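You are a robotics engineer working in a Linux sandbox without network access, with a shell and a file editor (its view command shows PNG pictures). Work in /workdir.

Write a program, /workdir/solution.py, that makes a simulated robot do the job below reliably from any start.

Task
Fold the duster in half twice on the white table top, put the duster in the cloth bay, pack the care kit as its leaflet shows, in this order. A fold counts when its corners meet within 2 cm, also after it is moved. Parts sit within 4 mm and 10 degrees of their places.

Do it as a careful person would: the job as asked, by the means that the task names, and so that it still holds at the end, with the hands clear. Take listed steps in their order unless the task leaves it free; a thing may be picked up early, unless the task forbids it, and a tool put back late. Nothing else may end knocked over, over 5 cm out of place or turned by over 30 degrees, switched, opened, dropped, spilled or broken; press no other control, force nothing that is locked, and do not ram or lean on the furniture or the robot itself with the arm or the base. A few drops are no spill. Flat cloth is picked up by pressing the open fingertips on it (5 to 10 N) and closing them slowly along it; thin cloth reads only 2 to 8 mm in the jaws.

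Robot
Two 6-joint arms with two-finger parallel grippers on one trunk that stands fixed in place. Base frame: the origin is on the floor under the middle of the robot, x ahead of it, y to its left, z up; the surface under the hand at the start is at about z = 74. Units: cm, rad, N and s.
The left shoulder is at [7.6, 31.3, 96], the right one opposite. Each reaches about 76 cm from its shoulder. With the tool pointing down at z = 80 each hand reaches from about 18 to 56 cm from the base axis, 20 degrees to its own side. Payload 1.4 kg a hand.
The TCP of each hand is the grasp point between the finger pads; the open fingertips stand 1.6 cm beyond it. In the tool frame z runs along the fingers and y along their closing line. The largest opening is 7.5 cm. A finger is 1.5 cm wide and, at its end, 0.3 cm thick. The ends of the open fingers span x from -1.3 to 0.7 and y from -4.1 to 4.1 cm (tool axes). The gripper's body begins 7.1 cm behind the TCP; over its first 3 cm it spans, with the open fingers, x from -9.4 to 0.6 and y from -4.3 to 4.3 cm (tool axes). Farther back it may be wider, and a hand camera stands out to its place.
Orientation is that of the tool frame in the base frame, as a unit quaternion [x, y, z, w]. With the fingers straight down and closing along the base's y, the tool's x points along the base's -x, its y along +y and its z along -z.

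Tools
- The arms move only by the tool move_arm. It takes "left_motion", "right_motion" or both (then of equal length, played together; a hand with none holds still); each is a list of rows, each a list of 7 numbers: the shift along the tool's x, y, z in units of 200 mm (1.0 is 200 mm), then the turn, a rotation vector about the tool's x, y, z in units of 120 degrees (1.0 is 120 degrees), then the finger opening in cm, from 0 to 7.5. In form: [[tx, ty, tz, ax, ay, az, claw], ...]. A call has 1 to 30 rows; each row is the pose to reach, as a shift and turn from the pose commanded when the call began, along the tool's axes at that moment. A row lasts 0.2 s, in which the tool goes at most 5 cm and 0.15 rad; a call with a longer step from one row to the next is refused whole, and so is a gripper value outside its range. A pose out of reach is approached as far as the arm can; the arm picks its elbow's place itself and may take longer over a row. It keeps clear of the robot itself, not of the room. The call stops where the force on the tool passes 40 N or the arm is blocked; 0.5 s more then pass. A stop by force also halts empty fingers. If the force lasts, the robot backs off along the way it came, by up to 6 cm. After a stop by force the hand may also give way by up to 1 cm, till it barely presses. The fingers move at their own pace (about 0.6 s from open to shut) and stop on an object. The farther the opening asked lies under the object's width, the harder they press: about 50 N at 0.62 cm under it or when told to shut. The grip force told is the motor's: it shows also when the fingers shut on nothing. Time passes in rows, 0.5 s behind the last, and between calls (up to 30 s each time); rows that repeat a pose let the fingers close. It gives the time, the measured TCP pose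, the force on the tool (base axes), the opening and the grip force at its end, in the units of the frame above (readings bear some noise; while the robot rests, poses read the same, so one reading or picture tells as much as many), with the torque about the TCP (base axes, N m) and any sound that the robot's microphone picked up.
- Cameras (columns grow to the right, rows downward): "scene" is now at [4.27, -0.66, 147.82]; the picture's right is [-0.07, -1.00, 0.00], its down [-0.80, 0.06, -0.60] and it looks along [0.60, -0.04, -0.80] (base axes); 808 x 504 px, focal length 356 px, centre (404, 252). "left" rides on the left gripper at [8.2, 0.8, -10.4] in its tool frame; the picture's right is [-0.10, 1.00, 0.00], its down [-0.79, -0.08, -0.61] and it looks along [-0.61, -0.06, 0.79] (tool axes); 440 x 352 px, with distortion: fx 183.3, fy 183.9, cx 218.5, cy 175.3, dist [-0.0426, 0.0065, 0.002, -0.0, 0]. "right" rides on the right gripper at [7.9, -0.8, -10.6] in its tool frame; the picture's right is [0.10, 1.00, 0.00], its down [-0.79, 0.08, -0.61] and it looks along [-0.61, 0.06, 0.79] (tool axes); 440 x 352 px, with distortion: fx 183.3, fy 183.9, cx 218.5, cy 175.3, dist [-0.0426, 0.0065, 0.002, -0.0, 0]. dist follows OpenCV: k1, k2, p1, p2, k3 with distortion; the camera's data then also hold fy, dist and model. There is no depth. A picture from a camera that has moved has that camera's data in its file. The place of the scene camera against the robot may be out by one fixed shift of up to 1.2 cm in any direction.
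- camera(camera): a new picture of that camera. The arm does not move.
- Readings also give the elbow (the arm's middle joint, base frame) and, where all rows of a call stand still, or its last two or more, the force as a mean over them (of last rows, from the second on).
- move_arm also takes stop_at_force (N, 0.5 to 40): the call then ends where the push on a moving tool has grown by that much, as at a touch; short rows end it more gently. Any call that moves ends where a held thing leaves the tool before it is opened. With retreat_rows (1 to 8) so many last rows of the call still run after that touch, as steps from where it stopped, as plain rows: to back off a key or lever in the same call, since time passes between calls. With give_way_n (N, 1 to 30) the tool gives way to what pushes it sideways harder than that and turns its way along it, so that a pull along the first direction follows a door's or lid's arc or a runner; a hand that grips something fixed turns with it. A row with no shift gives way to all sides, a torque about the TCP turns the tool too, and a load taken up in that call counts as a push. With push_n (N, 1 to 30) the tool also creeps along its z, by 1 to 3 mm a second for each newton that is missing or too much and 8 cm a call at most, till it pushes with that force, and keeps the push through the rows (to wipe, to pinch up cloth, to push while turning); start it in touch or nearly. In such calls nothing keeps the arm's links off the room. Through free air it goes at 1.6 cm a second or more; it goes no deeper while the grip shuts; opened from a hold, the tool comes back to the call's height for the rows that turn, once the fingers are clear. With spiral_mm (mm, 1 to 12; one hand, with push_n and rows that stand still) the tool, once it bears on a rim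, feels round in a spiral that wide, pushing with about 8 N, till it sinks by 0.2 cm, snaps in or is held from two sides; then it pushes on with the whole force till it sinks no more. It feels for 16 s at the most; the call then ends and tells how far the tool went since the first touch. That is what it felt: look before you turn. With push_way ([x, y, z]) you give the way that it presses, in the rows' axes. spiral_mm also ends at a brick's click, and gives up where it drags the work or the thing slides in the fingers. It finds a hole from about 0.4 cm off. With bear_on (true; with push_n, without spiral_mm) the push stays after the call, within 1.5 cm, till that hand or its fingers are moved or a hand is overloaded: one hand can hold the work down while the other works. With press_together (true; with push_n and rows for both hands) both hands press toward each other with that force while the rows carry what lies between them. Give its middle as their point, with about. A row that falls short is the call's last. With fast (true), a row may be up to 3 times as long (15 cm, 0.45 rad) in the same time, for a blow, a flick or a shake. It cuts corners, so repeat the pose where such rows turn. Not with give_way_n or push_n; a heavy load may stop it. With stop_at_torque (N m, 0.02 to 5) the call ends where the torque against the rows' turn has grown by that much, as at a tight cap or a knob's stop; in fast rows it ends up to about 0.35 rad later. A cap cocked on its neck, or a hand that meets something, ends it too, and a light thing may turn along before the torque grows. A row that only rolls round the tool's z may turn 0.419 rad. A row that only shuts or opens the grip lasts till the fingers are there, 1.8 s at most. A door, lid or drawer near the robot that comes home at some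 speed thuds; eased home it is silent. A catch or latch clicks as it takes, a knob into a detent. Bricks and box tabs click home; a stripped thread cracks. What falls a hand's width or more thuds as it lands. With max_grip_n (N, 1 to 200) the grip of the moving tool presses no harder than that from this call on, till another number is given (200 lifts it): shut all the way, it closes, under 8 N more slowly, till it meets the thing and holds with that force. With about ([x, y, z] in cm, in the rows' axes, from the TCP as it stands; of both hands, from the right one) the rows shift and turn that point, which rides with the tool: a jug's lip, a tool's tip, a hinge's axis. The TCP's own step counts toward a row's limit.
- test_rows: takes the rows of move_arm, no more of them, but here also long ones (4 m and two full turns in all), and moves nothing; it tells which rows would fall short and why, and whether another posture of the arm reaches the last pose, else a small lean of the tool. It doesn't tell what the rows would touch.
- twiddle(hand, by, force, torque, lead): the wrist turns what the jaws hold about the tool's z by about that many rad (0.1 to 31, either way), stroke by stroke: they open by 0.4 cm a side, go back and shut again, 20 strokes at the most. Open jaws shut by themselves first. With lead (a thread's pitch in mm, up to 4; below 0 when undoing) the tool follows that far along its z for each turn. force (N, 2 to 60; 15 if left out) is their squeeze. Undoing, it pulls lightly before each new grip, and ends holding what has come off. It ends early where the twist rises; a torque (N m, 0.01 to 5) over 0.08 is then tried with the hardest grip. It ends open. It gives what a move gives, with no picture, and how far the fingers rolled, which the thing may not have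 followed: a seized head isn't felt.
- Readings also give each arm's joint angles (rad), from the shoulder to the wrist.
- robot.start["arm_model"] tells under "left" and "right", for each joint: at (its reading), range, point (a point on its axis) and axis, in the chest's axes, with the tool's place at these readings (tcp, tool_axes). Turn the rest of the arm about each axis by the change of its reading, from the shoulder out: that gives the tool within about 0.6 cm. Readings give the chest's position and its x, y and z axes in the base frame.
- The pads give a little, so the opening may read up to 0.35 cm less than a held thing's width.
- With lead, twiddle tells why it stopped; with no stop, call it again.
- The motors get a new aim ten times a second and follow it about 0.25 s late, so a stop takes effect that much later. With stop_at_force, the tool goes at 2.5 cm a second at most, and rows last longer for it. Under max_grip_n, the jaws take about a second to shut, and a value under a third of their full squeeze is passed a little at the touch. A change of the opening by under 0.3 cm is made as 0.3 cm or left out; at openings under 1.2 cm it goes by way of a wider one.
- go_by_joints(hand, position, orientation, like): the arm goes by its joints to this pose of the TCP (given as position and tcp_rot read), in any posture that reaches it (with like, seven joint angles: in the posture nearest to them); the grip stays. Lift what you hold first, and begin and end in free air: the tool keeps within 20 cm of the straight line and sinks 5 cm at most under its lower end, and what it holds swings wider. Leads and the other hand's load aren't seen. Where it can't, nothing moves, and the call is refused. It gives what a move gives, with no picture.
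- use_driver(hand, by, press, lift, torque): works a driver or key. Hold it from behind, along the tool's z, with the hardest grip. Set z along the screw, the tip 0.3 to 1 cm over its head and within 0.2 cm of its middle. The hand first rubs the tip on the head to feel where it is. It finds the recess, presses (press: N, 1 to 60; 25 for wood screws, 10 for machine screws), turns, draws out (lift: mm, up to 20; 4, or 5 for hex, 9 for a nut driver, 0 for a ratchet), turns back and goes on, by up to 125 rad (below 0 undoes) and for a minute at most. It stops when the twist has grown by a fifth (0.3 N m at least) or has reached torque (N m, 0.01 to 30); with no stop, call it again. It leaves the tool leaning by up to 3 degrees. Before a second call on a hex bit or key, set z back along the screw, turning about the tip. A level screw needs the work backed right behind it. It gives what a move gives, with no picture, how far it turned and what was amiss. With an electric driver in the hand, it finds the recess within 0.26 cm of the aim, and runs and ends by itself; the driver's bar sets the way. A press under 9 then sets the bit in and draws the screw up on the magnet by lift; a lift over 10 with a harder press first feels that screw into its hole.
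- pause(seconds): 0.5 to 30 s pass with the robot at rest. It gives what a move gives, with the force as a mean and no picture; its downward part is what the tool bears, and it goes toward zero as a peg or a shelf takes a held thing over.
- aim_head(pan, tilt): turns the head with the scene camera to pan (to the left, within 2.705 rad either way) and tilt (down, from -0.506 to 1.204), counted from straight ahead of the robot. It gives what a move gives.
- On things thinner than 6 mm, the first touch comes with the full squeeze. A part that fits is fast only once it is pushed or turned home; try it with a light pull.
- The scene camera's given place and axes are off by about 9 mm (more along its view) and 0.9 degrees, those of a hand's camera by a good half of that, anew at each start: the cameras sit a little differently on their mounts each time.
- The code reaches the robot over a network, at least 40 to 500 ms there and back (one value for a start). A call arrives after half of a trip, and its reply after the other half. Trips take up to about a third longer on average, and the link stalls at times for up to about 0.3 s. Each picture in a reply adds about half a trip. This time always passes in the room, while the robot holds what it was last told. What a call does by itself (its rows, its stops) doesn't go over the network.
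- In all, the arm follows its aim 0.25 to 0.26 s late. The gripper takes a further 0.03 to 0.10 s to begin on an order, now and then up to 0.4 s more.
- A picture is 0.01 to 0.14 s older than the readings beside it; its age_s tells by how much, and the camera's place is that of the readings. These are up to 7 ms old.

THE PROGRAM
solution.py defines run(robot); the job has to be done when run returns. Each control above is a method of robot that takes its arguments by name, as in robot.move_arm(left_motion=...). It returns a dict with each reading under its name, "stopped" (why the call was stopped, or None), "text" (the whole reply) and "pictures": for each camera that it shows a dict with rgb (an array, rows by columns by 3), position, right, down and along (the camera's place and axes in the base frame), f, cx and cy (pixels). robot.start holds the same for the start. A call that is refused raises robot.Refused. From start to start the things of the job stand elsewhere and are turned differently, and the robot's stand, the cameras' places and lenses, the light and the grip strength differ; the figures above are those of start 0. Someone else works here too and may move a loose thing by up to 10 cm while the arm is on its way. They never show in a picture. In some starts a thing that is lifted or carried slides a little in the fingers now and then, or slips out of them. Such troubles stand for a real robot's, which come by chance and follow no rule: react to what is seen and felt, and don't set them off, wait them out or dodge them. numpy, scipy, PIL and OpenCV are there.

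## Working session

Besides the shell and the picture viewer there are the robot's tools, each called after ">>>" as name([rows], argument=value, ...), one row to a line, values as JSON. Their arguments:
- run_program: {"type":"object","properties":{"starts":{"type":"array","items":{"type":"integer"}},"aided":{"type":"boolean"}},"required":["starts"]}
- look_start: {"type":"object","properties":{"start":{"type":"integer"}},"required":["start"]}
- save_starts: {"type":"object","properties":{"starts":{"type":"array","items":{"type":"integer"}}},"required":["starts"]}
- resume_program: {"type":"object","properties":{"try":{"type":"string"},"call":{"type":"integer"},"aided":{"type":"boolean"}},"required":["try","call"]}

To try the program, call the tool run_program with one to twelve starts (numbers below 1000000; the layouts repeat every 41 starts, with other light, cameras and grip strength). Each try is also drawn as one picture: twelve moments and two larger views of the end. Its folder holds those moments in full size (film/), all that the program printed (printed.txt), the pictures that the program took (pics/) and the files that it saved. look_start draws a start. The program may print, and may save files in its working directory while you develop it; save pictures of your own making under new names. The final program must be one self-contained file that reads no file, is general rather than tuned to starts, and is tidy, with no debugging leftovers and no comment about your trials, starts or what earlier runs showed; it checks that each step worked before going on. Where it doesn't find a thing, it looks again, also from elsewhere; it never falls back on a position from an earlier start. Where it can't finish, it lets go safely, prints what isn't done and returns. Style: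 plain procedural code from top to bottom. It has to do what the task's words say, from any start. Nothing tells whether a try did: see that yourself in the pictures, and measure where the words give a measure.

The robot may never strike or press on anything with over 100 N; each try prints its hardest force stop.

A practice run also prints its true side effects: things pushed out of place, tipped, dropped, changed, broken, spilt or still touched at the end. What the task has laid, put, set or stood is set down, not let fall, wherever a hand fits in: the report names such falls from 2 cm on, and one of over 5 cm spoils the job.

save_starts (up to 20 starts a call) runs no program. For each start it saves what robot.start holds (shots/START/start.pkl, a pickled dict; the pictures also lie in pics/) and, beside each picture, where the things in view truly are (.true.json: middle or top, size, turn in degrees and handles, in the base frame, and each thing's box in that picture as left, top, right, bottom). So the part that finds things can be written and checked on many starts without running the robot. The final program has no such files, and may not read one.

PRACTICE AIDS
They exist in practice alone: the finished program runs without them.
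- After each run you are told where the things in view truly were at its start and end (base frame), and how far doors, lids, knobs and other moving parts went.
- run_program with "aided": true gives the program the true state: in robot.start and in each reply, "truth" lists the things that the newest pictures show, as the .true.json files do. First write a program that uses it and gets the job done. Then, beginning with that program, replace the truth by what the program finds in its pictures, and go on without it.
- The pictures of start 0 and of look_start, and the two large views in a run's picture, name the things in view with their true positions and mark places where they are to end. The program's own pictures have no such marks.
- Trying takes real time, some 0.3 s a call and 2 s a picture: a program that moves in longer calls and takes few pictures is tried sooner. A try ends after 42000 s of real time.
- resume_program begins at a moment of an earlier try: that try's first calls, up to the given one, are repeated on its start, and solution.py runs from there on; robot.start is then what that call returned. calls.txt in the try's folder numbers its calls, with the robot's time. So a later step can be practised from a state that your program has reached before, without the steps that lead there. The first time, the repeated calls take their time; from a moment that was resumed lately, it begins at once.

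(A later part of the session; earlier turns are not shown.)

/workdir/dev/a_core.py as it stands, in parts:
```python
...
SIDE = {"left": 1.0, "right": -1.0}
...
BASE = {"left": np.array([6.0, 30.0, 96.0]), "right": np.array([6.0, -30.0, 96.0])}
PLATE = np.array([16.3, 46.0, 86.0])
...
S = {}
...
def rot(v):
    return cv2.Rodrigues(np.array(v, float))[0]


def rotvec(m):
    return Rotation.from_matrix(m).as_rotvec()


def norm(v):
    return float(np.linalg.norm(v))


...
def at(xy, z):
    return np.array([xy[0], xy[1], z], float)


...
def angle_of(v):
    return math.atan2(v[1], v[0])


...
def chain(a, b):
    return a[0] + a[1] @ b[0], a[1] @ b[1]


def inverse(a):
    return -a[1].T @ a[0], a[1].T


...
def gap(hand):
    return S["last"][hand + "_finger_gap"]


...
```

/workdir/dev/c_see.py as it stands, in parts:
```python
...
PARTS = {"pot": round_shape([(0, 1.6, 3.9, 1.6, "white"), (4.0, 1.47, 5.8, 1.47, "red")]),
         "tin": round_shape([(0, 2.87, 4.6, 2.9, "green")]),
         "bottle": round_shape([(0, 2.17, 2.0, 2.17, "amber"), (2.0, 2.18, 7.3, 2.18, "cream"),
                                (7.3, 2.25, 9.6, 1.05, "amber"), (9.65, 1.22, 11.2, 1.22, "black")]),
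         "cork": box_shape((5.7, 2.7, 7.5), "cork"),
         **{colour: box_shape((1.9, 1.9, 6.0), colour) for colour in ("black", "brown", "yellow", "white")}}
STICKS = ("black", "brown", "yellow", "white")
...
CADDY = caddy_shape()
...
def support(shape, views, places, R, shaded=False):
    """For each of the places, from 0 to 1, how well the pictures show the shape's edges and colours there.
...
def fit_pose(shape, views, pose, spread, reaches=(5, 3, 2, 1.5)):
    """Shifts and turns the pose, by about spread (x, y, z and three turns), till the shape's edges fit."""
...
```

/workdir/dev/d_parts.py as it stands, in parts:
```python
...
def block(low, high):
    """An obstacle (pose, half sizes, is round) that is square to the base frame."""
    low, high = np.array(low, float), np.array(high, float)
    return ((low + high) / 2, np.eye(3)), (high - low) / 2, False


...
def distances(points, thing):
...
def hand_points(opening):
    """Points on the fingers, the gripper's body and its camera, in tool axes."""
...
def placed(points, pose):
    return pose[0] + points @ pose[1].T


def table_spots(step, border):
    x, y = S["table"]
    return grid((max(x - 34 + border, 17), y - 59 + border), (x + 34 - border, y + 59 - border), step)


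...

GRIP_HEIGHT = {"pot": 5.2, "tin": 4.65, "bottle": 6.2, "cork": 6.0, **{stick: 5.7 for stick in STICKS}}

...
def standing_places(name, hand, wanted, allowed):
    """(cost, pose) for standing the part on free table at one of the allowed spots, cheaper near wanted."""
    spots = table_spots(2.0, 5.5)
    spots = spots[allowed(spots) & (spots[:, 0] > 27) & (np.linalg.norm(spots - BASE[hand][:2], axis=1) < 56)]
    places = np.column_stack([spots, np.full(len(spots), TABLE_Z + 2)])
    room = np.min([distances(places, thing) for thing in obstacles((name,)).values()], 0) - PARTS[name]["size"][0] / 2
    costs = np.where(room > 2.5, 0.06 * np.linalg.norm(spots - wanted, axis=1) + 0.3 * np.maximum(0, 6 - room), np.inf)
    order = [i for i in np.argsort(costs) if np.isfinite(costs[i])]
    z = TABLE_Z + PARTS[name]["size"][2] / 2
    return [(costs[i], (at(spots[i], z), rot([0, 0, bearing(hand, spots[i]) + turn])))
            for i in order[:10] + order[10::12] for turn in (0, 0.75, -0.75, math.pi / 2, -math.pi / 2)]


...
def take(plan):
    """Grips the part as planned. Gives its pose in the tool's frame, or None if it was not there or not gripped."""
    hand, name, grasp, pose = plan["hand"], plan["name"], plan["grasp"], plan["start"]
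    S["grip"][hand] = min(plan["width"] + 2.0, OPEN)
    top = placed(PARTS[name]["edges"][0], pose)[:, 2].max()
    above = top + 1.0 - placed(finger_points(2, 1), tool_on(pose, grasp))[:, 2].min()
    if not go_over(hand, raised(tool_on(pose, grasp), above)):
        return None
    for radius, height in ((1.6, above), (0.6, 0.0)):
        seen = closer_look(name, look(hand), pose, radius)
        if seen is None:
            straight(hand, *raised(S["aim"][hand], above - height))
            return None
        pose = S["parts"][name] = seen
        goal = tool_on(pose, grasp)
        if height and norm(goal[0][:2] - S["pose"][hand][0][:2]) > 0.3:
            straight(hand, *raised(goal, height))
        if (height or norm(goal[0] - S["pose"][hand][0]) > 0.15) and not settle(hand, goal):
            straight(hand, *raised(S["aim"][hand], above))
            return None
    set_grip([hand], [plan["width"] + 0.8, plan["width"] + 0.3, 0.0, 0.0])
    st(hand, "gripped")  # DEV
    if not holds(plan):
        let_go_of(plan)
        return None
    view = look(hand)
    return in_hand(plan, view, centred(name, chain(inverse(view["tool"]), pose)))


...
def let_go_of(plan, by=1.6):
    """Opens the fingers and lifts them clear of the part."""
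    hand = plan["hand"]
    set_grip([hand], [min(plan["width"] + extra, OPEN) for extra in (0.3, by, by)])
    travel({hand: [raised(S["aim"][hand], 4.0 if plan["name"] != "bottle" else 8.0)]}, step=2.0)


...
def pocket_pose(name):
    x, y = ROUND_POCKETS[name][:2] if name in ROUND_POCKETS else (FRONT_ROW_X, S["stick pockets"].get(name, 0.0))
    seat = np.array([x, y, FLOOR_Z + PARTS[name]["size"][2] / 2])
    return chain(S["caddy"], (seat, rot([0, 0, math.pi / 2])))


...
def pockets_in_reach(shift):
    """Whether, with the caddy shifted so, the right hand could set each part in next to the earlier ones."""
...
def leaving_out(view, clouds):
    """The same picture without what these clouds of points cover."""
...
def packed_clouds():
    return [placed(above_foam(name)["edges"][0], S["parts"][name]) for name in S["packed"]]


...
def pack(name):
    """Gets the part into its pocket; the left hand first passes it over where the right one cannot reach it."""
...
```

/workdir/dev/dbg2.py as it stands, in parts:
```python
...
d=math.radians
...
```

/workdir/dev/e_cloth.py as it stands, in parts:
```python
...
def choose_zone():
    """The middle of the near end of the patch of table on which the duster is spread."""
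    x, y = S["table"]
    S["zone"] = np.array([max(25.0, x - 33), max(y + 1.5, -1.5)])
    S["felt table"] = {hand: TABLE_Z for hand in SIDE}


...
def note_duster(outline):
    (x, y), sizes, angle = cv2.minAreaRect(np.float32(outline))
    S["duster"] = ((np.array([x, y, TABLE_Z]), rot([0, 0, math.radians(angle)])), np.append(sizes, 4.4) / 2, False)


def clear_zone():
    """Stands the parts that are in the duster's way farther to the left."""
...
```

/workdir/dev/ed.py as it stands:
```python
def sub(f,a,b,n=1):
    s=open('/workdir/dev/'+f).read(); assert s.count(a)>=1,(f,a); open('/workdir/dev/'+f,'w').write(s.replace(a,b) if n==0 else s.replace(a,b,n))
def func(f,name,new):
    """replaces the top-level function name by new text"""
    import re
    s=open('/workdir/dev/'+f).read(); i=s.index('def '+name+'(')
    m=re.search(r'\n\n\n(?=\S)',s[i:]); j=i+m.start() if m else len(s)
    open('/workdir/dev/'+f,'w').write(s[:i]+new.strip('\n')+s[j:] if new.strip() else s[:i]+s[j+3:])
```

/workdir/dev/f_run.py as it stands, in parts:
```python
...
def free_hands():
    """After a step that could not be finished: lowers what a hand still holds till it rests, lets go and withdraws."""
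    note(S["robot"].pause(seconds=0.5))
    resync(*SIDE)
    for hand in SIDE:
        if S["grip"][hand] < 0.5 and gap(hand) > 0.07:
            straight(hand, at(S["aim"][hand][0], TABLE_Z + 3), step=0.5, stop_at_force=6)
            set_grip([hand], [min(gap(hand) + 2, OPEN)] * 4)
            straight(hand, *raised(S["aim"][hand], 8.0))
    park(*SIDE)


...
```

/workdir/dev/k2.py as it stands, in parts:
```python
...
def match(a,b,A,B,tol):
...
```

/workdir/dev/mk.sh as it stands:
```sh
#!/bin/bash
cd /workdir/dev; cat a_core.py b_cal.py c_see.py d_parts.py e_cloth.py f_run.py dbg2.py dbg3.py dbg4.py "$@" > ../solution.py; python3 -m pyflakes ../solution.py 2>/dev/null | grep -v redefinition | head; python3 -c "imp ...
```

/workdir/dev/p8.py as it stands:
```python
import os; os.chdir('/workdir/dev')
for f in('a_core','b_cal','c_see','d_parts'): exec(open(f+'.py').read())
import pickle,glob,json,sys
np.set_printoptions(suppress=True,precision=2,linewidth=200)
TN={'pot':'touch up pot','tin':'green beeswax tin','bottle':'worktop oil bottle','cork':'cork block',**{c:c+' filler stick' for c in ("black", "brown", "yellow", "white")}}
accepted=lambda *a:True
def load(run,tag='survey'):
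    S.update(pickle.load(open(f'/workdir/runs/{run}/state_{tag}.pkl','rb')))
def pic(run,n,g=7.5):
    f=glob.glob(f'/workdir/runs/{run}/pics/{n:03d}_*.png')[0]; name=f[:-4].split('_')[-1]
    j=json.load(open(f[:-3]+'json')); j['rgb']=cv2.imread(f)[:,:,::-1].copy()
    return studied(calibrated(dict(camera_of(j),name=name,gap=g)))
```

```bash
cd /workdir/dev && grep -n "camera" ../runs/165_start19/calls.txt | sed -n 380,384p; cat > t19.py <<'EOF'
exec(open('p8.py').read())
import time,builtins,re
load('165_start19','edge93'); S['truth']={}
new=caddy_from
def old(view):
    pose = fit_pose(CADDY, [view], S["caddy"], [0.5, 0.5, 0.2, 0.004, 0.004, 0.015], (7, 4, 2, 1.5)); return pose
print=lambda *a:None
for l in open('/workdir/runs/165_start19/calls.txt'):
    m=re.match(r'\s*(\d+)\D+?([\d.]+)',l)
    if 'camera' in l and m:
        n=int(m.group(1)); t=float(re.findall(r'[\d.]+',l)[1])
        if (1424<t<1490 or 1750<t<1800) and glob.glob(f'/workdir/runs/165_start19/pics/{n:03d}_right.png'):
            v=pic('165_start19',n,1.8)
            S['packed']=['pot','tin','bottle','black']; S['parts']={k:pocket_pose(k) for k in S['packed']}
            v=leaving_out(v,packed_clouds()+[placed(PARTS['brown']['edges'][0],chain(v['tool'],(np.array([0,0,2.7]),np.eye(3))))])
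            t0=time.time(); a=new(v); t0=time.time()-t0; b=old(v)
            builtins.print(n,t,*[x and ('%.2f'%support(CADDY,[v],x[0][None],x[1],shaded=True)[0],x[0]-S['caddy'][0],np.degrees(rotvec(x[1]@S['caddy'][1].T))) for x in (a,b)],'%.2f'%t0)
EOF
python3 t19.py | cut -c1-200
```

```text
1487:1487 1680.5 s camera
1492:1492 1684.0 s camera
1503:1503 1684.9 s camera
1505:1505 1688.5 s camera
1508:1508 1691.4 s camera
1090 1426.2 ('0.80', array([ 0.16, -0.73, -0.43]), array([ 0.12, -0.03,  0.23])) ('0.80', array([ 0.16, -0.73, -0.43]), array([ 0.12, -0.03,  0.23])) 0.10
1125 1445.0 ('0.71', array([ 0.07,  0.01, -0.38]), array([-0.06,  0.11, -0.73])) ('0.67', array([-0.49,  0.08, -0.27]), array([-0.03, -0.03, -0.59])) 0.10
1135 1453.2 ('0.79', array([ 0.26, -1.08, -0.43]), array([ 0.07, -0.3 , -0.33])) ('0.58', array([ 0.25, -0.48, -0.28]), array([-0.15, -0.3 , -1.47])) 0.09
1136 1453.3 ('0.78', array([ 0.24, -1.11, -0.45]), array([ 0.08, -0.24, -0.34])) ('0.58', array([ 0.23, -0.55, -0.34]), array([-0.22, -0.46, -1.5 ])) 0.10
1138 1454.4 ('0.78', array([-0.07, -0.77, -0.63]), array([ 0.17, -0.02, -0.17])) ('0.52', array([-0.09, -0.24, -0.54]), array([-0.11, -0.25, -0.35])) 0.11
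1157 1470.9 ('0.81', array([ 0.23, -1.02, -0.73]), array([ 0.1 ,  0.11, -0.1 ])) ('0.58', array([ 0.24, -0.39, -0.32]), array([-0.27, -0.42, -1.37])) 0.09
1172 1481.3 ('0.80', array([ 0.31, -0.9 , -0.76]), array([0.02, 0.16, 0.17])) ('0.59', array([ 0.32, -0.4 , -0.37]), array([-0.19, -0.18, -0.32])) 0.09
1176 1486.4 ('0.73', array([ 0.11, -1.16, -0.59]), array([ 0.1 , -0.03, -0.06])) ('0.62', array([ 0.16, -0.54, -0.34]), array([ 0.05, -0.31, -1.17])) 0.09
1178 1487.5 ('0.74', array([ 0.18, -1.33, -0.62]), array([-0.01,  0.01, -0.42])) ('0.57', array([ 0.27, -0.45, -0.2 ]), array([-0.01, -0.19, -1.64])) 0.09
1182 1489.4 ('0.78', array([ 0.37, -1.08, -0.42]), array([-0.07, -0.16,  0.33])) ('0.68', array([ 0.36, -0.82, -0.27]), array([-0.18, -0.19,  0.03])) 0.09
1639 1789.8 ('0.74', array([ 0.15, -0.08, -0.44]), array([ 0.  ,  0.18, -0.53])) ('0.74', array([ 0.13, -0.07, -0.41]), array([-0.03,  0.21, -0.55])) 0.09
1651 1798.6 ('0.82', array([ 0.33, -1.  , -0.48]), array([-0.03,  0.28, -0.32])) ('0.64', array([ 0.25,  0.08, -0.04]), array([-0.43, -0.13,  0.39])) 0.09
```

```bash
cd /workdir/dev && cat > t20.py <<'EOF'
"""planner test of clear_zone + pack over the saved layouts"""
import os,sys,json,pickle,builtins,time,glob
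os.chdir('/workdir/dev')
for f in('a_core','b_cal','c_see','d_parts','e_cloth','f_run'): exec(open(f+'.py').read())
np.set_printoptions(suppress=True,precision=1,linewidth=200)
TN={'pot':'touch up pot','tin':'green beeswax tin','bottle':'worktop oil bottle','cork':'cork block',**{c:c+' filler stick' for c in ("black", "brown", "yellow", "white")}}
accepted=lambda *a:True
def has_room(hand,pose,spare=0.7):
    c=placed(hand_points(4),pose)-[spare,0,0]
    plate=distances(c,block((-20,-PLATE[1],78),PLATE-[0.5,0,0.5])).min()
    col=(np.linalg.norm(c[:,:2]-BASE[hand][:2],axis=1)[c[:,2]>84]).min(initial=99)
    return plate>1.0 and col>7
LOG=[]
print=lambda *a:LOG.append(' '.join(map(str,a)))
park=check_parts=lambda *a:None
def locate(name): LOG.append('LOCATE '+name)
def take(plan): return inverse(plan['grasp'])
def stand(plan,held): S['parts'][plan['name']]=plan['goal']; return True
def insert(plan,held): return True
look=lambda h:None
height_in_pocket=lambda *a:0.0
st0=pickle.load(open('/workdir/runs/165_start19/state_edge93.pkl','rb'))
def setup(k,shift=None):
    S.clear(); S.update(st0); S['fix']={h:dict(S['fix'][h],base=(np.zeros(3),np.eye(3)),joints=np.zeros(6),tool=(np.zeros(3),np.eye(3))) for h in SIDE}
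    T={}
    for f in glob.glob(f'/workdir/shots/{k}/pics/*.true.json'): T.update({t['name']:t for t in json.load(open(f))['things']})
    S['table']=np.array(T['white table top']['top'][:2]); S['caddy']=(at(S['table']+[-12.9,-32.5],74),np.eye(3))
    S['parts']={n:(np.array(T[TN[n]]['centre'],float),rot([0,0,math.radians(T[TN[n]]['yaw'])])) for n in PARTS if TN[n] in T}
    S['packed']=[]; choose_zone(); note_duster(np.array(T['duster']['corners']+T['duster']['own_corners'])[:,:2])
for k in (list(map(int,sys.argv[1:])) or range(31)):
    setup(k); LOG.clear(); t=time.time()
    shifts=[(0,0),(1.5,0),(3,0)]+[(3,-a) for a in (2.5,5,7.5,10,12.5)]
    sh=next((s for s in shifts if pockets_in_reach(np.array(s)-[0.7,0])),None)
    if sh: S['caddy']=(S['caddy'][0]+at(sh,0),S['caddy'][1])
    clear_zone(); S['duster']=None; bad=[]; n0=sum(l.startswith('shift') for l in LOG); left=[l for l in LOG if 'zone left' in l]
    for n in PARTS:
        if n in S['parts']:
            try: pack(n)
            except Failed: bad.append((n,S['parts'][n][0][:2],round(math.degrees(angle_of(S['parts'][n][1][:,0])))))
    builtins.print(k,S['table'],len(S['parts']),'caddy',sh,'clear',n0,left,'shifts',sum(l.startswith('shift') for l in LOG)-n0,'steep',[l[6:30] for l in LOG if l.startswith('shift') and abs(int(l.split()[4]))>45],'BAD',bad,'%.0fs'%(time.time()-t),flush=True)
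    if len(sys.argv)>1 and len(sys.argv)<4: builtins.print('\n'.join(LOG))
EOF
(python3 t20.py $(seq 0 15) > /tmp/a.txt & python3 t20.py $(seq 16 30) > /tmp/b.txt; wait); cat /tmp/a.txt /tmp/b.txt | cut -c1-260
```

```text
0 [56. -2.] 8 caddy (0, 0) clear 4 ['zone left with []'] shifts 8 steep [] BAD [] 1s
1 [56. -7.] 8 caddy (0, 0) clear 4 ['zone left with []'] shifts 8 steep [] BAD [] 1s
2 [61. -7.] 8 caddy (0, 0) clear 3 ['zone left with []'] shifts 8 steep ['left yellow pitch 57 cos', 'left white pitch 57 cost'] BAD [] 1s
3 [ 51. -12.] 8 caddy (0, 0) clear 5 ['zone left with []'] shifts 8 steep ['left brown pitch 48 cost'] BAD [] 1s
4 [ 51. -17.] 8 caddy (0, 0) clear 7 ['zone left with []'] shifts 8 steep [] BAD [] 2s
5 [ 56. -12.] 8 caddy (0, 0) clear 5 ['zone left with []'] shifts 8 steep [] BAD [] 1s
6 [51. -2.] 8 caddy (0, 0) clear 3 ['zone left with []'] shifts 8 steep [] BAD [] 1s
7 [46. -7.] 8 caddy (3, -10) clear 6 ['zone left with []'] shifts 8 steep [] BAD [] 2s
8 [ 61. -12.] 8 caddy (0, 0) clear 7 ['zone left with []'] shifts 8 steep [] BAD [] 1s
9 [ 51. -17.] 8 caddy (0, 0) clear 7 ['zone left with []'] shifts 8 steep [] BAD [] 1s
10 [46. -7.] 8 caddy (3, -10) clear 5 ['zone left with []'] shifts 8 steep [] BAD [] 2s
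11 [ 56. -12.] 8 caddy (0, 0) clear 5 ['zone left with []'] shifts 8 steep ['left yellow pitch 48 cos'] BAD [] 1s
12 [ 51. -17.] 8 caddy (0, 0) clear 7 ["zone left with ['cork']"] shifts 7 steep [] BAD [] 2s
13 [56. -7.] 8 caddy (0, 0) clear 5 ['zone left with []'] shifts 8 steep ['left pot pitch 48 cost 0'] BAD [] 1s
14 [51. -2.] 8 caddy (0, 0) clear 2 ['zone left with []'] shifts 8 steep [] BAD [] 1s
15 [56. -7.] 8 caddy (0, 0) clear 5 ['zone left with []'] shifts 8 steep [] BAD [] 1s
16 [51. -2.] 8 caddy (0, 0) clear 6 ['zone left with []'] shifts 8 steep [] BAD [] 2s
17 [61.  3.] 8 caddy (0, 0) clear 3 ['zone left with []'] shifts 8 steep ['left bottle pitch 48 cos'] BAD [] 1s
18 [66. -2.] 8 caddy (0, 0) clear 3 ['zone left with []'] shifts 8 steep [] BAD [] 1s
19 [ 51. -12.] 8 caddy (0, 0) clear 5 ['zone left with []'] shifts 8 steep [] BAD [] 1s
20 [61.  3.] 8 caddy (0, 0) clear 2 ['zone left with []'] shifts 8 steep [] BAD [] 1s
21 [ 56. -17.] 8 caddy (0, 0) clear 7 ['zone left with []'] shifts 8 steep ['left bottle pitch 48 cos'] BAD [] 2s
22 [56. -7.] 8 caddy (0, 0) clear 5 ['zone left with []'] shifts 8 steep [] BAD [] 1s
23 [61.  3.] 8 caddy (0, 0) clear 3 ['zone left with []'] shifts 8 steep [] BAD [] 1s
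24 [ 51. -12.] 8 caddy (0, 0) clear 5 ['zone left with []'] shifts 8 steep [] BAD [] 1s
25 [ 46. -12.] 8 caddy (3, -5) clear 6 ['zone left with []'] shifts 8 steep [] BAD [] 2s
26 [56.  3.] 8 caddy (0, 0) clear 4 ['zone left with []'] shifts 8 steep [] BAD [] 1sTraceback (most recent call last):
  File "/workdir/dev/t20.py", line 31, in <module>
    setup(k); LOG.clear(); t=time.time()
    ~~~~~^^^
  File "/workdir/dev/t20.py", line 27, in setup
    S['table']=np.array(T['white table top']['top'][:2]); S['caddy']=(at(S['table']+[-12.9,-32.5],74),np.eye(3))
                        ~^^^^^^^^^^^^^^^^^^^
KeyError: 'white table top'
```

```bash
cd /workdir/dev && sed -i "s|S\['table'\]=np.array(T\['white table top'\]\['top'\]\[:2\])|S['table']=np.array(T['cloth bay']['top'][:2])+[6.5,32.5]|" t20.py && python3 t20.py 27 28 29 30 | cut -c1-260; python3 t20.py 12 | cut -c1-150; grep -E "shift|zone left" ../runs/165_start12/log.txt | head -12
```

```text
27 [61. -2.] 8 caddy (0, 0) clear 3 ['zone left with []'] shifts 8 steep ['left tin pitch 57 cost 2', 'left yellow pitch 48 cos'] BAD [] 1s
28 [51. -2.] 8 caddy (0, 0) clear 2 ['zone left with []'] shifts 8 steep [] BAD [] 1s
29 [51.  3.] 8 caddy (0, 0) clear 3 ['zone left with []'] shifts 8 steep [] BAD [] 1s
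30 [ 56. -17.] 8 caddy (0, 0) clear 7 ['zone left with []'] shifts 8 steep [] BAD [] 2s
12 [ 51. -17.] 8 caddy (0, 0) clear 7 ["zone left with ['cork']"] shifts 7 steep [] BAD [] 2s
shift left bottle pitch 20 cost 0.53 [61.1 29.4 79.6] [32.5 35.5 79.6]
shift left yellow pitch 0 cost 0.87 [27.7 22.5 77. ] [42.5 35.5 77. ]
shift left white pitch -15 cost 1.10 [21.5 10.1 77. ] [38.5 27.5 77. ]
shift left pot pitch 0 cost 1.13 [28.5 17.6 76.9] [50.5 31.5 76.9]
shift left tin pitch 20 cost 2.11 [41.2 16.  76.3] [60.5 33.5 76.3]
shift left black pitch 10 cost 1.18 [53.8 19.3 77. ] [28.5 27.5 77. ]
shift left brown pitch 20 cost 2.04 [60.  19.8 77. ] [44.5 27.5 77. ]
zone left with ['cork']
shift left pot pitch 0 cost 0.39 [50.5 31.5 76.9] [ 28.5 -10.5  76.9]
insert pot pitch 0 cost 0.49 [ 28.5 -10.5  76.9] -45.0 0.0
shift left tin pitch 20 cost 0.63 [60.5 33.5 76.3] [ 28.5 -12.5  76.3]
insert tin pitch 0 cost 0.94 [ 28.5 -12.5  76.3] -45.0 0.0
shift left bottle pitch 10 cost 0.45 [32.5 35.5 79.6] [ 30.5 -12.5  79.6]
insert bottle pitch 0 cost 0.06 [ 30.5 -12.5  79.6] -45.0 0.0
insert cork pitch 0 cost 0.50 [29.4 -2.3 77.7] -90.0 0.0
shift left black pitch 0 cost 0.04 [28.5 27.5 77. ] [30.5 -8.5 77. ]
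insert black pitch 0 cost 0.23 [30.5 -8.5 77. ] -90.0 0.0
shift left brown pitch 0 cost 0.04 [44.5 27.5 77. ] [30.5 -8.5 77. ]
insert brown pitch 5 cost 0.55 [30.5 -8.5 77. ] -90.0 0.0
shift left yellow pitch 0 cost 0.04 [42.5 35.5 77. ] [30.5 -8.5 77. ]
insert yellow pitch 5 cost 1.28 [30.5 -8.5 77. ] -90.0 0.0
shift left white pitch 0 cost 0.04 [38.5 27.5 77. ] [30.5 -8.5 77. ]
insert white pitch 0 cost 1.09 [30.5 -8.5 77. ] -90.0 0.0
  58.5 shift caddy 0 0
  58.5 shift left bottle pitch 20 cost 0.68 [62.01 29.44 79.6 ] [33.46 36.1  79.6 ]
 108.9 shift left yellow pitch 0 cost 0.94 [28.79 22.61 77.  ] [43.46 36.1  77.  ]
 143.8 shift left white pitch -15 cost 1.10 [22.5  10.28 77.  ] [37.46 28.1  77.  ]
 179.7 shift left pot pitch 10 cost 1.00 [29.46 17.6  76.9 ] [27.46 28.1  76.9 ]
 218.1 shift left tin pitch 0 cost 1.26 [42.16 16.41 76.3 ] [49.46 28.1  76.3 ]
 245.8 shift left cork pitch 20 cost 2.17 [30.33 -1.99 77.75] [57.46 36.1  77.75]
 290.0 shift left black pitch 10 cost 1.92 [54.83 19.64 77.  ] [49.46 36.1  77.  ]
 320.1 shift left brown pitch 30 cost 2.45 [60.99 19.93 77.  ] [59.46 26.1  77.  ]
 350.4 zone left with []
1217.3 shift left pot pitch 0 cost 1.07 [27.43 27.98 76.9 ] [29.46  6.1  76.9 ]
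1307.2 shift left tin pitch 0 cost 0.98 [49.47 27.99 76.3 ] [29.46  8.1  76.3 ]
```

```bash
cd /workdir/dev && cat > t21.py <<'EOF'
src=open('t20.py').read(); exec(src[:src.index('for k in (list')])
P=[]
for k in range(31):
    setup(k); P.append((S['table'].copy(),[p[:2]-S['table'] for p,_ in S['parts'].values()],S['duster']))
allp=np.array([q for _,ps,_ in P for q in ps]); ab=np.array([q+t for t,ps,_ in P for q in ps])
if sys.argv[1]=='0': builtins.print(allp.min(0),allp.max(0),ab.min(0),ab.max(0),np.linalg.norm(ab-BASE['left'][:2],axis=1).max())
for seed in range(int(sys.argv[1]),int(sys.argv[2])):
    rng=np.random.default_rng(seed); k=int(rng.integers(31)); setup(k); LOG.clear(); pts=[]
    g=rng.normal(0,0.6,2); S['table']=S['table']+g; S['caddy']=(S['caddy'][0]+at(g,0),np.eye(3)); choose_zone()
    for n in PARTS:
        while 1:
            q=allp[rng.integers(len(allp))]+rng.normal(0,2,2); p=q+S['table']
            if q[0]>-31.5 and q[1]<54.5 and p[0]>20.5 and norm(p-BASE['left'][:2])<71 and all(norm(p-o)>2.5+(PARTS[n]['size'][0]+r)/2 for o,r in pts) and distances(at(p,75)[None],S['duster'])[0]>3: break
        pts.append((p,PARTS[n]['size'][0])); S['parts'][n]=(at(p,74+PARTS[n]['size'][2]/2),rot([0,0,rng.uniform(0,7)]))
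    shifts=[(0,0),(1.5,0),(3,0)]+[(3,-a) for a in (2.5,5,7.5,10,12.5)]
    sh=next((s for s in shifts if pockets_in_reach(np.array(s)-[0.7,0])),None)
    if sh: S['caddy']=(S['caddy'][0]+at(sh,0),S['caddy'][1])
    clear_zone(); S['duster']=None; bad=[]; left=[l for l in LOG if 'zone left' in l]
    left=[(n,S['parts'][n][0][:2]) for n in PARTS if not left or n in left[0]]
    for n in 2*list(PARTS):
        if n not in S['packed']:
            try: pack(n)
            except Failed: bad.append((n,S['parts'][n][0][:2],round(math.degrees(angle_of(S['parts'][n][1][:,0])))))
    if bad or left or not sh: builtins.print(seed,S['table'],sh,'LEFT',left,'BAD',bad,flush=True)
EOF
(python3 t21.py 0 60 > /tmp/a.txt & python3 t21.py 60 120 > /tmp/b.txt; wait); cat /tmp/a.txt /tmp/b.txt | cut -c1-300
```

```text
[-31.4   7.7] [20.5 54. ] [20.8 -6.8] [75.8 54.3] 71.07460868692841
3 [ 44.5 -11.7] None LEFT [] BAD [('cork', array([ 31. , -15.2]), 31), ('yellow', array([ 35. , -23.2]), 13), ('white', array([29. , -7.2]), 45), ('cork', array([ 37. , -13.2]), 28), ('yellow', array([ 29. , -19.2]), 25), ('white', array([29. , -7.2]), 45)]
104 [ 56.3 -17.4] (0, 0) LEFT [('tin', array([48. ,  4.3]))] BAD []
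118 [ 51.3 -16.9] (0, 0) LEFT [('white', array([58.2, 16.1]))] BAD []
```

```bash
cd /workdir/dev && cat > /tmp/e.py <<'EOF'
from ed import *
sub('d_parts.py','spots = table_spots(2.0, 5.5)','spots = table_spots(1.5, 5.5)')
sub('d_parts.py','np.where(room > 2.5,','np.where(room > 2.0,')
sub('d_parts.py','order[:10] + order[10::12]','order[:16] + order[16::len(order) // 25 + 1]')
sub('d_parts.py','''        let_go_of(plan)
        return None
    view = look(hand)''','''        let_go_of(plan)
        return None
    if name in STICKS:
        S["grip"][hand] = gap(hand) - GENTLY
    view = look(hand)''')
sub('d_parts.py','''GRIP_HEIGHT = {"pot"''','''# The light wax sticks are carried with the fingers told to close by only this much more.
GENTLY = 0.25
GRIP_HEIGHT = {"pot"''')
sub('f_run.py','if S["grip"][hand] < 0.5 and gap(hand) > 0.07:','if gap(hand) > S["grip"][hand] + 0.07 and S["last"][hand + "_gripper_force"] > 8:')
EOF
PYTHONPATH=. python3 /tmp/e.py; (python3 t21.py 100 130 > /tmp/a.txt & python3 t21.py 130 160 > /tmp/b.txt; wait); cat /tmp/a.txt /tmp/b.txt | cut -c1-300; python3 t20.py 12 4 9 21 30 | cut -c1-200
```

```text
12 [ 51. -17.] 8 caddy (0, 0) clear 8 ['zone left with []'] shifts 8 steep [] BAD [] 3s
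4 [ 51. -17.] 8 caddy (0, 0) clear 7 ['zone left with []'] shifts 8 steep [] BAD [] 2s
9 [ 51. -17.] 8 caddy (0, 0) clear 7 ['zone left with []'] shifts 8 steep [] BAD [] 2s
21 [ 56. -17.] 8 caddy (0, 0) clear 7 ['zone left with []'] shifts 8 steep ['left bottle pitch 48 cos'] BAD [] 2s
30 [ 56. -17.] 8 caddy (0, 0) clear 7 ['zone left with []'] shifts 8 steep [] BAD [] 2s
```

```bash
cd /workdir/dev && cat sel.py; cat s2.py; python3 s2.py '165*' | cut -c1-900
```

```text
"""sel.py regex size run_dir...: montage of the debug pictures whose names match; one row per run."""
import sys,glob,cv2,numpy as np,os,re
rx,H=re.compile(sys.argv[1]),int(sys.argv[2]); rows=[]
for a in sys.argv[3:]:
    d,*r=a.split(':'); lo,hi=map(int,r) if r else (0,999)
    for dd in sorted(glob.glob('/workdir/runs/'+d)):
        cur=[]
        for f in sorted(glob.glob(dd+'/s[0-9]*.png')):
            b=os.path.basename(f)
            if not (lo<=int(b[1:4])<=hi and rx.search(b)): continue
            im=cv2.imread(f)
            if im.shape[:2]==(352,440) and not os.environ.get('FULL'): im=im[70:330,80:360]
            im=cv2.resize(im,(im.shape[1]*H//im.shape[0],H),interpolation=cv2.INTER_AREA)
            cv2.putText(im,('' if cur else dd.split('start')[-1]+': ')+b[1:-4].lstrip('0'),(2,12),0,0.42,(0,0,255),1)
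            if cur and sum(c.shape[1] for c in cur)+im.shape[1]>int(os.environ.get('W',2000)): rows.append(np.hstack(cur)); cur=[]
            cur.append(im)
        if cur: rows.append(np.hstack(cur))
W=max(r.shape[1] for r in rows)
cv2.imwrite('/tmp/m.png',np.vstack([np.pad(r,((0,0),(0,W-r.shape[1]),(0,0))) for r in rows]))
"""s2.py run_glob: compact story of each start"""
import sys,glob,re
for d in sorted(glob.glob('/workdir/runs/'+sys.argv[1]),key=lambda d:int(d.split('start')[-1])):
    L=open(d+'/log.txt').read().split('\n'); out=d.split('start')[-1]+':'; D=[0]*6
    for l in L:
        m=re.search(r'top (\d+) loop .*?\]\], ([\d.]+), ([\d.]+)\) area (\d+) \[(.*)\]',l)
        if m: out+=' %s=%d'%(m[1],float(m[2])*100); D=sorted(map(float,m[5].split(',')))
        m=re.search(r' (TURN|APEX|ENDS|TRAIL|EDGE|LOST|REJECTED|FAILED|UNFOLD|FAR)\b',l)
        if m: out+={'TURN':' U','APEX':'+A','ENDS':' N','TRAIL':' T','EDGE':' E'+'t'*('True' in l),'UNFOLD':' unf','FAR':' f','LOST':' lost:'+''.join(re.findall(r"'(\w+)'",l)[-2:-1]),'REJECTED':' rej(%.1f %.1f %.1f)'%(D[0],D[1],D[-1]),'FAILED':' FAILED'+l.split('FAILED')[-1]}[m[1]]
        if ' FOLDED' in l: out+=' FOLDED@%d'%float(l.split()[0])+l.split('FOLDED')[1]
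        if ' RELEASED' in l: out+=' REL'+l.split('max')[-1]
        if ' TURNED' in l: out+=' TURNED(%.1f %.1f)'%(D[0],D[1])
        if ' PACKET' in l: out+=' PACKET(%.1f)'%D[-1]
        if ' INBAY' in l: out+=' BAY(%.1f)@%d'%(D[-1],float(l.split()[0]))
        if 'PLAY' in l and 'left the tool' not in l and not out.endswith('!'): out+=' '+('arm' if 'other arm' in l else 'body' if 'body' in l else 'force' if 'force' in l else '?')+'!'
    try:
        if 'Traceback' in open(d+'/printed.txt').read(): out+=' CRASH'
    except OSError: pass
    print(out)
1: 10=20 T 13=41 U 16=61 E 24=87 E f FOLDED@457 (0.0 0.0 0.3) (0.0 0.1 0.8) True 44=51 45=52 TURNED(0.4 0.8) REL 13.3 70=28 PACKET(12.6) rej(1.0 2.8 12.6) 71=28 T 74=23 T 77=26 T 80=27 T 83=32 T 86=28 T 89=48
3: 12=23 T 15=45 U 18=73 U 21=60 E 29=98 E f FOLDED@467 (-5.6 -0.6 1.2) (-5.9 -0.5 0.0) False 49=49 rej(5.8 5.9 29.9) unf 54=87 U arm! lost:take_up 56=87 U 59=62 E 66=88 E f FOLDED@754 (0.0 -0.3 1.6) (0.2 -0.1 0.5) True 86=52 87=51 TURNED(0.5 1.5) REL 4.4 112=28 PACKET(4.0) rej(0.6 1.5 4.0) 113=28 T 116=50 N 118=35
5: 12=21 T 15=59 E 22=82 E 30=86 U 33=65 E 41=85 E f 51=86 U lost:turn_out 54=39 N 56=36 U 59=43 U 62=79 E 69=93 U lost:turn_out 72=93 N 74=49 T 77=48 U 80=55
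7: 12=21 T 15=61 E 22=79 E 30=87 E f FOLDED@487 (-0.6 0.3 1.1) (0.3 0.5 0.2) False 50=53 rej(0.6 1.3 29.7) unf 57=91 E f FOLDED@644 (0.1 0.1 0.5) (0.6 -0.3 0.5) True 77=51 78=51 TURNED(0.7 0.8) force! lost:second_fold 88=50 TURNED(0.6 0.9) rej(0.6 0.9 29.3) 89=50 T 92=48 N 94=44 T 97=38 U lost:turn_out 100=42 N 102=52 T 105=47
9: 16=21 T 19=18 T 22=51 N 24=28 T 27=34 U 30=36 N 32=66 U 35=64 U 38=72 E 45=81 U 48=49 U 51=78 N 53=64 U 56=53 U 59=53 U 62=72 E 70=82 force!
12: 18=23 T 21=30 T 24=47 U 27=45 N 29=50 U arm! 32=45 N 34=73 E 41=88 N 43=65 U arm! 46=47 U arm! lost:turn_out 49=31 T 52=26 T 55=23
15: 12=21 T 15=23 T 18=40 U 21=75 E 29=96 E f FOLDED@468 (0.3 -1.3 0.2) (0.5 1.1 0.3) True 49=50 50=50 TURNED(1.3 1.6) force! REL 4.1 75=27 PACKET(3.8) rej(1.8 2.5 3.8) 76=27 T 79=24 N 81=30 T 84=40 N 86=35 U 89=43 U 92=46 U ?! 95=53
19: 12=21 T 15=47 U 18=48 U arm! lost:take_up 20=48 U 23=62 E 31=87 E f FOLDED@473 (-0.1 1.2 1.3) (0.5 0.0 0.7) True 51=53 52=52 TURNED(0.8 1.9) lost:second_fold 62=45 TURNED(0.6 0.9) rej(0.6 0.9 29.1) 63=45 U 66=71 U 69=71 U 72=64 N 74=83 U lost:turn_out 79=73 N 81=65 U 84=61 E 92=87 E f 102=98
22: 12=22 T 15=43 U 18=68 U 21=59 E 29=81 U 32=80 N 34=67 U 37=75 U arm! 40=60 U 43=71 E 51=85 U lost:turn_out 54=85 U 57=57 N 59=87 E 66=89 E 73=82 arm!
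25: 14=21 T 17=33 T 20=38 U 23=45 N 25=38 U 28=43 N 30=70 U 33=73 E 40=94 E 48=89 E f FOLDED@934 (-0.4 -0.1 0.4) (-0.1 0.1 0.6) True 68=52 69=52 TURNED(0.7 0.8) force! REL 2.4 94=26 PACKET(2.3) rej(0.3 0.8 2.3) 95=26 T 98=47 body!
27: 8=21 T 11=24 T 14=45 U 17=68 E 25=95 E 34=80 E 42=87 U 45=84 E 52=96 U 55=72 E 63=87 E f FOLDED@748 (-3.5 -2.7 1.6) (-6.4 -0.5 0.1) True 83=51 84=51 TURNED(4.8 6.1) force! REL 10.7 109=27 PACKET(10.7) rej(2.7 4.1 10.7) 110=27 T 113=47
30: 16=22 T 19=56 E 27=85 N 29=86 E f FOLDED@510 (-6.7 -0.8 0.2) (-6.7 -0.5 0.5) True 49=51 50=51 TURNED(6.6 6.8) force! REL 13.4 75=26 PACKET(13.4) 79=25 BAY(12.4)@706 rej(1.6 5.7 12.4) 80=25 T 83=27 N 85=24 T 88=28 N 90=36 U 93=60 U arm! lost:turn_out 96=44
```

```bash
cd /workdir/dev && W=1900 python3 sel.py 'T(edge|turn|ends|trail)' 150 '165_start5' '165_start22' '165_start12' '165_start9'
```

```text
(no output)
```

View /tmp/m.png

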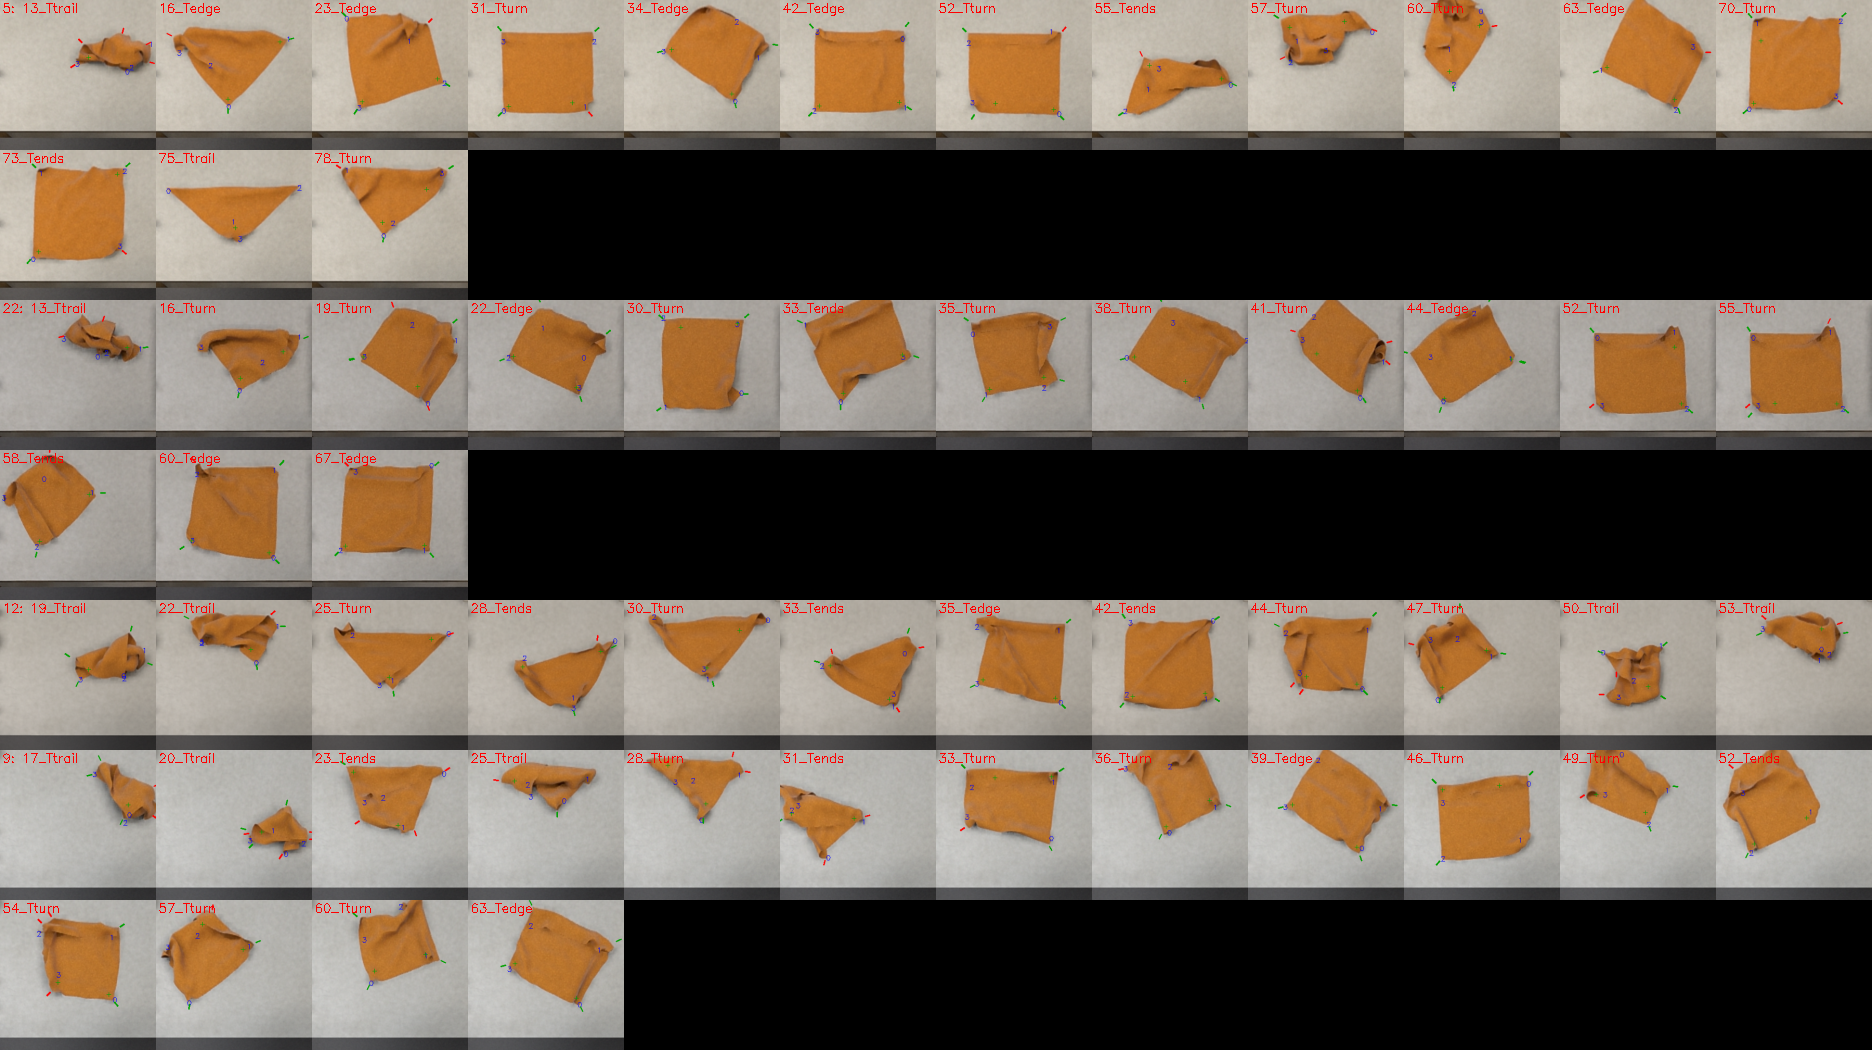

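```bash
cd /workdir/dev && for r in 165_start5:51 165_start5:69 165_start19:74 165_start22:51; do d=${r%%:*}; n=${r##*:}; echo == $r; awk "/top $n loop/{f=1} f{print} /LOST/{if(f)exit}" ../runs/$d/log.txt | grep -v bear | cut -c1-220; done; grep -h "   edge " ../runs/165_start*/log.txt | cut -c1-80
```

```text
== 165_start5:51
 580.5 top 51 loop ([[26.3, -15.7, 74.3], [52.5, -13.3, 75.0], [48.9, 13.3, 74.1], [29.9, 12.1, 74.5]], 0.86, 75.7) area 731 [26.3, 26.9, 19.0, 28.0, 36.8, 34.0]
 580.5 top 52 turn ([[26.3, -15.7, 74.3], [52.5, -13.3, 75.0], [48.9, 13.3, 74.1], [29.9, 12.1, 74.5]], 0.86, 75.7) area 731 [26.3, 26.9, 19.0, 28.0, 36.8, 34.0]
 580.5 TURN right -1
 593.3 corner right 0.82 [ 26.51 -15.74] [-0.3 -0.1] 0.00 (0, array([ 0.3, -0. ])) 
 611.0    pinch right [ 27.65 -14.38] open 5.2 down [ 0.01 -0.04  0.1 ] got [ 2.11 -0.01  0.12] gap 0.18 (0, [-0.0, -1.1, 0.3])
 611.0    pinch left [29.87  4.45] open 5.2 down [-0.05  0.14  0.11] got [-0.28 -0.19  0.11] gap 0.15 (3, [-1.7, 5.3, -1.8])
 617.2    PLAY stopped in row 16 (left hand): the held thing left the tool; the commanded pose is now the measured one []
 617.2 LOST 0.0 0.18 ['work_on_duster', 'spread_more', 'by_corner', 'turn_out', 'carry_cloth']
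== 165_start5:69
 855.3 top 69 loop ([[27.8, 13.0, 74.7], [55.2, 10.6, 76.5], [55.9, -16.3, 75.4], [31.9, -14.7, 75.2]], 0.93, 76.5) area 798 [27.6, 26.9, 24.1, 28.0, 40.6, 34.4]
 855.3 top 70 turn ([[27.8, 13.0, 74.7], [55.2, 10.6, 76.5], [55.9, -16.3, 75.4], [31.9, -14.7, 75.2]], 0.93, 76.5) area 798 [27.6, 26.9, 24.1, 28.0, 40.6, 34.4]
 855.3 TURN left -1
 863.2 corner left 0.81 [28.52 12.91] [0.  0.3] 0.00 (0, array([-0.5, -0.4])) 
 863.2 LOST 5.24 5.19 ['work_on_duster', 'spread_more', 'by_corner', 'turn_out', 'take_up']
== 165_start19:74
 749.0 top 74 loop ([[53.2, -16.3, 74.5], [34.2, -10.2, 74.1], [33.6, 14.9, 74.1], [51.6, 12.0, 74.4]], 0.83, 75.8) area 713 [20.0, 25.1, 18.2, 28.3, 36.8, 28.2]
 749.0 top 75 turn ([[53.2, -16.3, 74.5], [34.2, -10.2, 74.1], [33.6, 14.9, 74.1], [51.6, 12.0, 74.4]], 0.83, 75.8) area 713 [20.0, 25.1, 18.2, 28.3, 36.8, 28.2]
 749.0 TURN left -1
 756.6 corner left 0.80 [54.84 13.02] [0.5 0.6] -0.12 (3, array([-4.8, -1.4])) 
 771.7    pinch left [53.84 12.21] open 5.2 down [-0.34  0.17 -0.8 ] got [-0.71 -0.39 -0.73] gap 0.0 (3, [1.5, -3.1, 1.4])
 771.7    pinch right [52.13 -6.51] open 5.2 down [0.4  0.24 0.37] got [1.08 0.73 0.35] gap 0.25 (0, [0.6, -7.4, -0.9])
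 773.2 corner left 0.61 [55.34 13.62] [-0.3 -1.5] 0.12 (3, array([-3.3, -2.5])) BLUNT
 788.8    pinch left [53.32 10.52] open 6.0 down [-0.43  0.17 -0.76] got [-0.54 -0.31 -0.73] gap 0.0 (3, [1.1, -1.2, 0.7])
 790.3 corner left 0.73 [55.04 12.12] [ 0.9 -0.5] -0.06 (3, array([-3.7, -2.1])) BLUNT
 807.3    pinch left [53.93 10.13] open 6.8 down [-0.34  0.06 -0.65] got [ 0.11 -0.37 -0.72] gap 0.0 (3, [0.0, -1.5, 0.4])
 808.8 LOST 7.5 0.25 ['work_on_duster', 'spread_more', 'by_corner', 'turn_out', 'take_up']
== 165_start22:51
 771.9 top 51 loop ([[50.4, 11.6, 76.0], [52.2, -13.2, 75.1], [27.7, -17.2, 74.5], [28.7, 10.1, 75.7]], 0.85, 76.6) area 721 [24.9, 24.8, 27.3, 21.8, 36.7, 33.1]
 771.9 top 52 turn ([[50.4, 11.6, 76.0], [52.2, -13.2, 75.1], [27.7, -17.2, 74.5], [28.7, 10.1, 75.7]], 0.85, 76.6) area 721 [24.9, 24.8, 27.3, 21.8, 36.7, 33.1]
 771.9 TURN right 1
 780.4 corner right 0.81 [ 28.5  -16.99] [-0.4  0. ] 0.00 (2, array([-0.1, -0.1])) 
 780.4 LOST 5.22 5.18 ['work_on_duster', 'spread_more', 'by_corner', 'turn_out', 'take_up']
 339.3    edge 25.79 span 23.13 False 0.17 0.2
 409.2    edge 28.49 span 26.20 True 0.2 0.2
 829.6    edge 27.86 span 24.26 False 0.18 0.22
 366.8    edge 26.75 span 24.49 False 0.2 0.81
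 427.0    edge 28.47 span 25.99 True 0.18 0.2
 369.0    edge 26.00 span 23.00 False 0.19 0.21
 432.3    edge 29.53 span 26.93 True 0.19 0.21
 950.8    edge 23.64 span 21.11 False 0.21 0.21
1005.0    edge 29.31 span 26.54 True 0.17 0.19
 403.1    edge 25.75 span 22.72 False 0.19 0.26
 732.7    edge 27.30 span 24.78 False 0.19 0.19
 959.7    edge 29.05 span 25.39 False 0.22 0.19
1028.0    edge 28.76 span 26.09 True 0.26 0.22
 744.1    edge 26.23 span 24.10 False 0.2 0.21
 818.0    edge 29.04 span 26.74 False 0.17 0.18
 886.4    edge 29.09 span 26.49 True 0.2 0.18
 309.6    edge 27.91 span 25.16 False 0.18 0.19
 384.4    edge 29.13 span 26.17 False 0.18 0.19
 440.2    edge 29.44 span 26.89 False 0.2 0.2
 535.8    edge 26.74 span 23.57 False 0.24 0.19
 650.7    edge 29.09 span 25.23 False 0.22 0.19
 708.9    edge 29.32 span 26.24 True 0.17 0.2
 361.9    edge 27.68 span 24.65 False 0.18 0.18
 423.1    edge 29.32 span 26.54 True 0.22 0.18
 641.8    edge 27.29 span 24.10 False 0.15 0.22
 710.6    edge 29.50 span 26.95 True 0.22 0.22
 344.6    edge 28.92 span 26.11 False 0.18 0.18
 465.4    edge 29.10 span 26.22 True 0.22 0.22
 281.6    edge 28.27 span 24.76 False 0.17 0.21
 347.2    edge 28.36 span 26.08 False 0.18 0.2
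 458.7    edge 28.16 span 25.06 False 0.2 0.18
 529.6    edge 29.33 span 26.46 True 0.2 0.15
 816.8    edge 27.31 span 24.95 False 0.18 0.2
 331.5    edge 26.97 span 25.04 False 0.17 0.2
 390.7    edge 29.08 span 25.92 False 0.2 0.2
 445.8    edge 29.67 span 27.35 True 0.2 0.2
 603.6    edge 29.71 span 26.81 True 0.2 0.2
 734.1    edge 27.39 span 24.71 False 0.16 0.23
1106.4    edge 25.89 span 23.04 False 0.18 0.18
```

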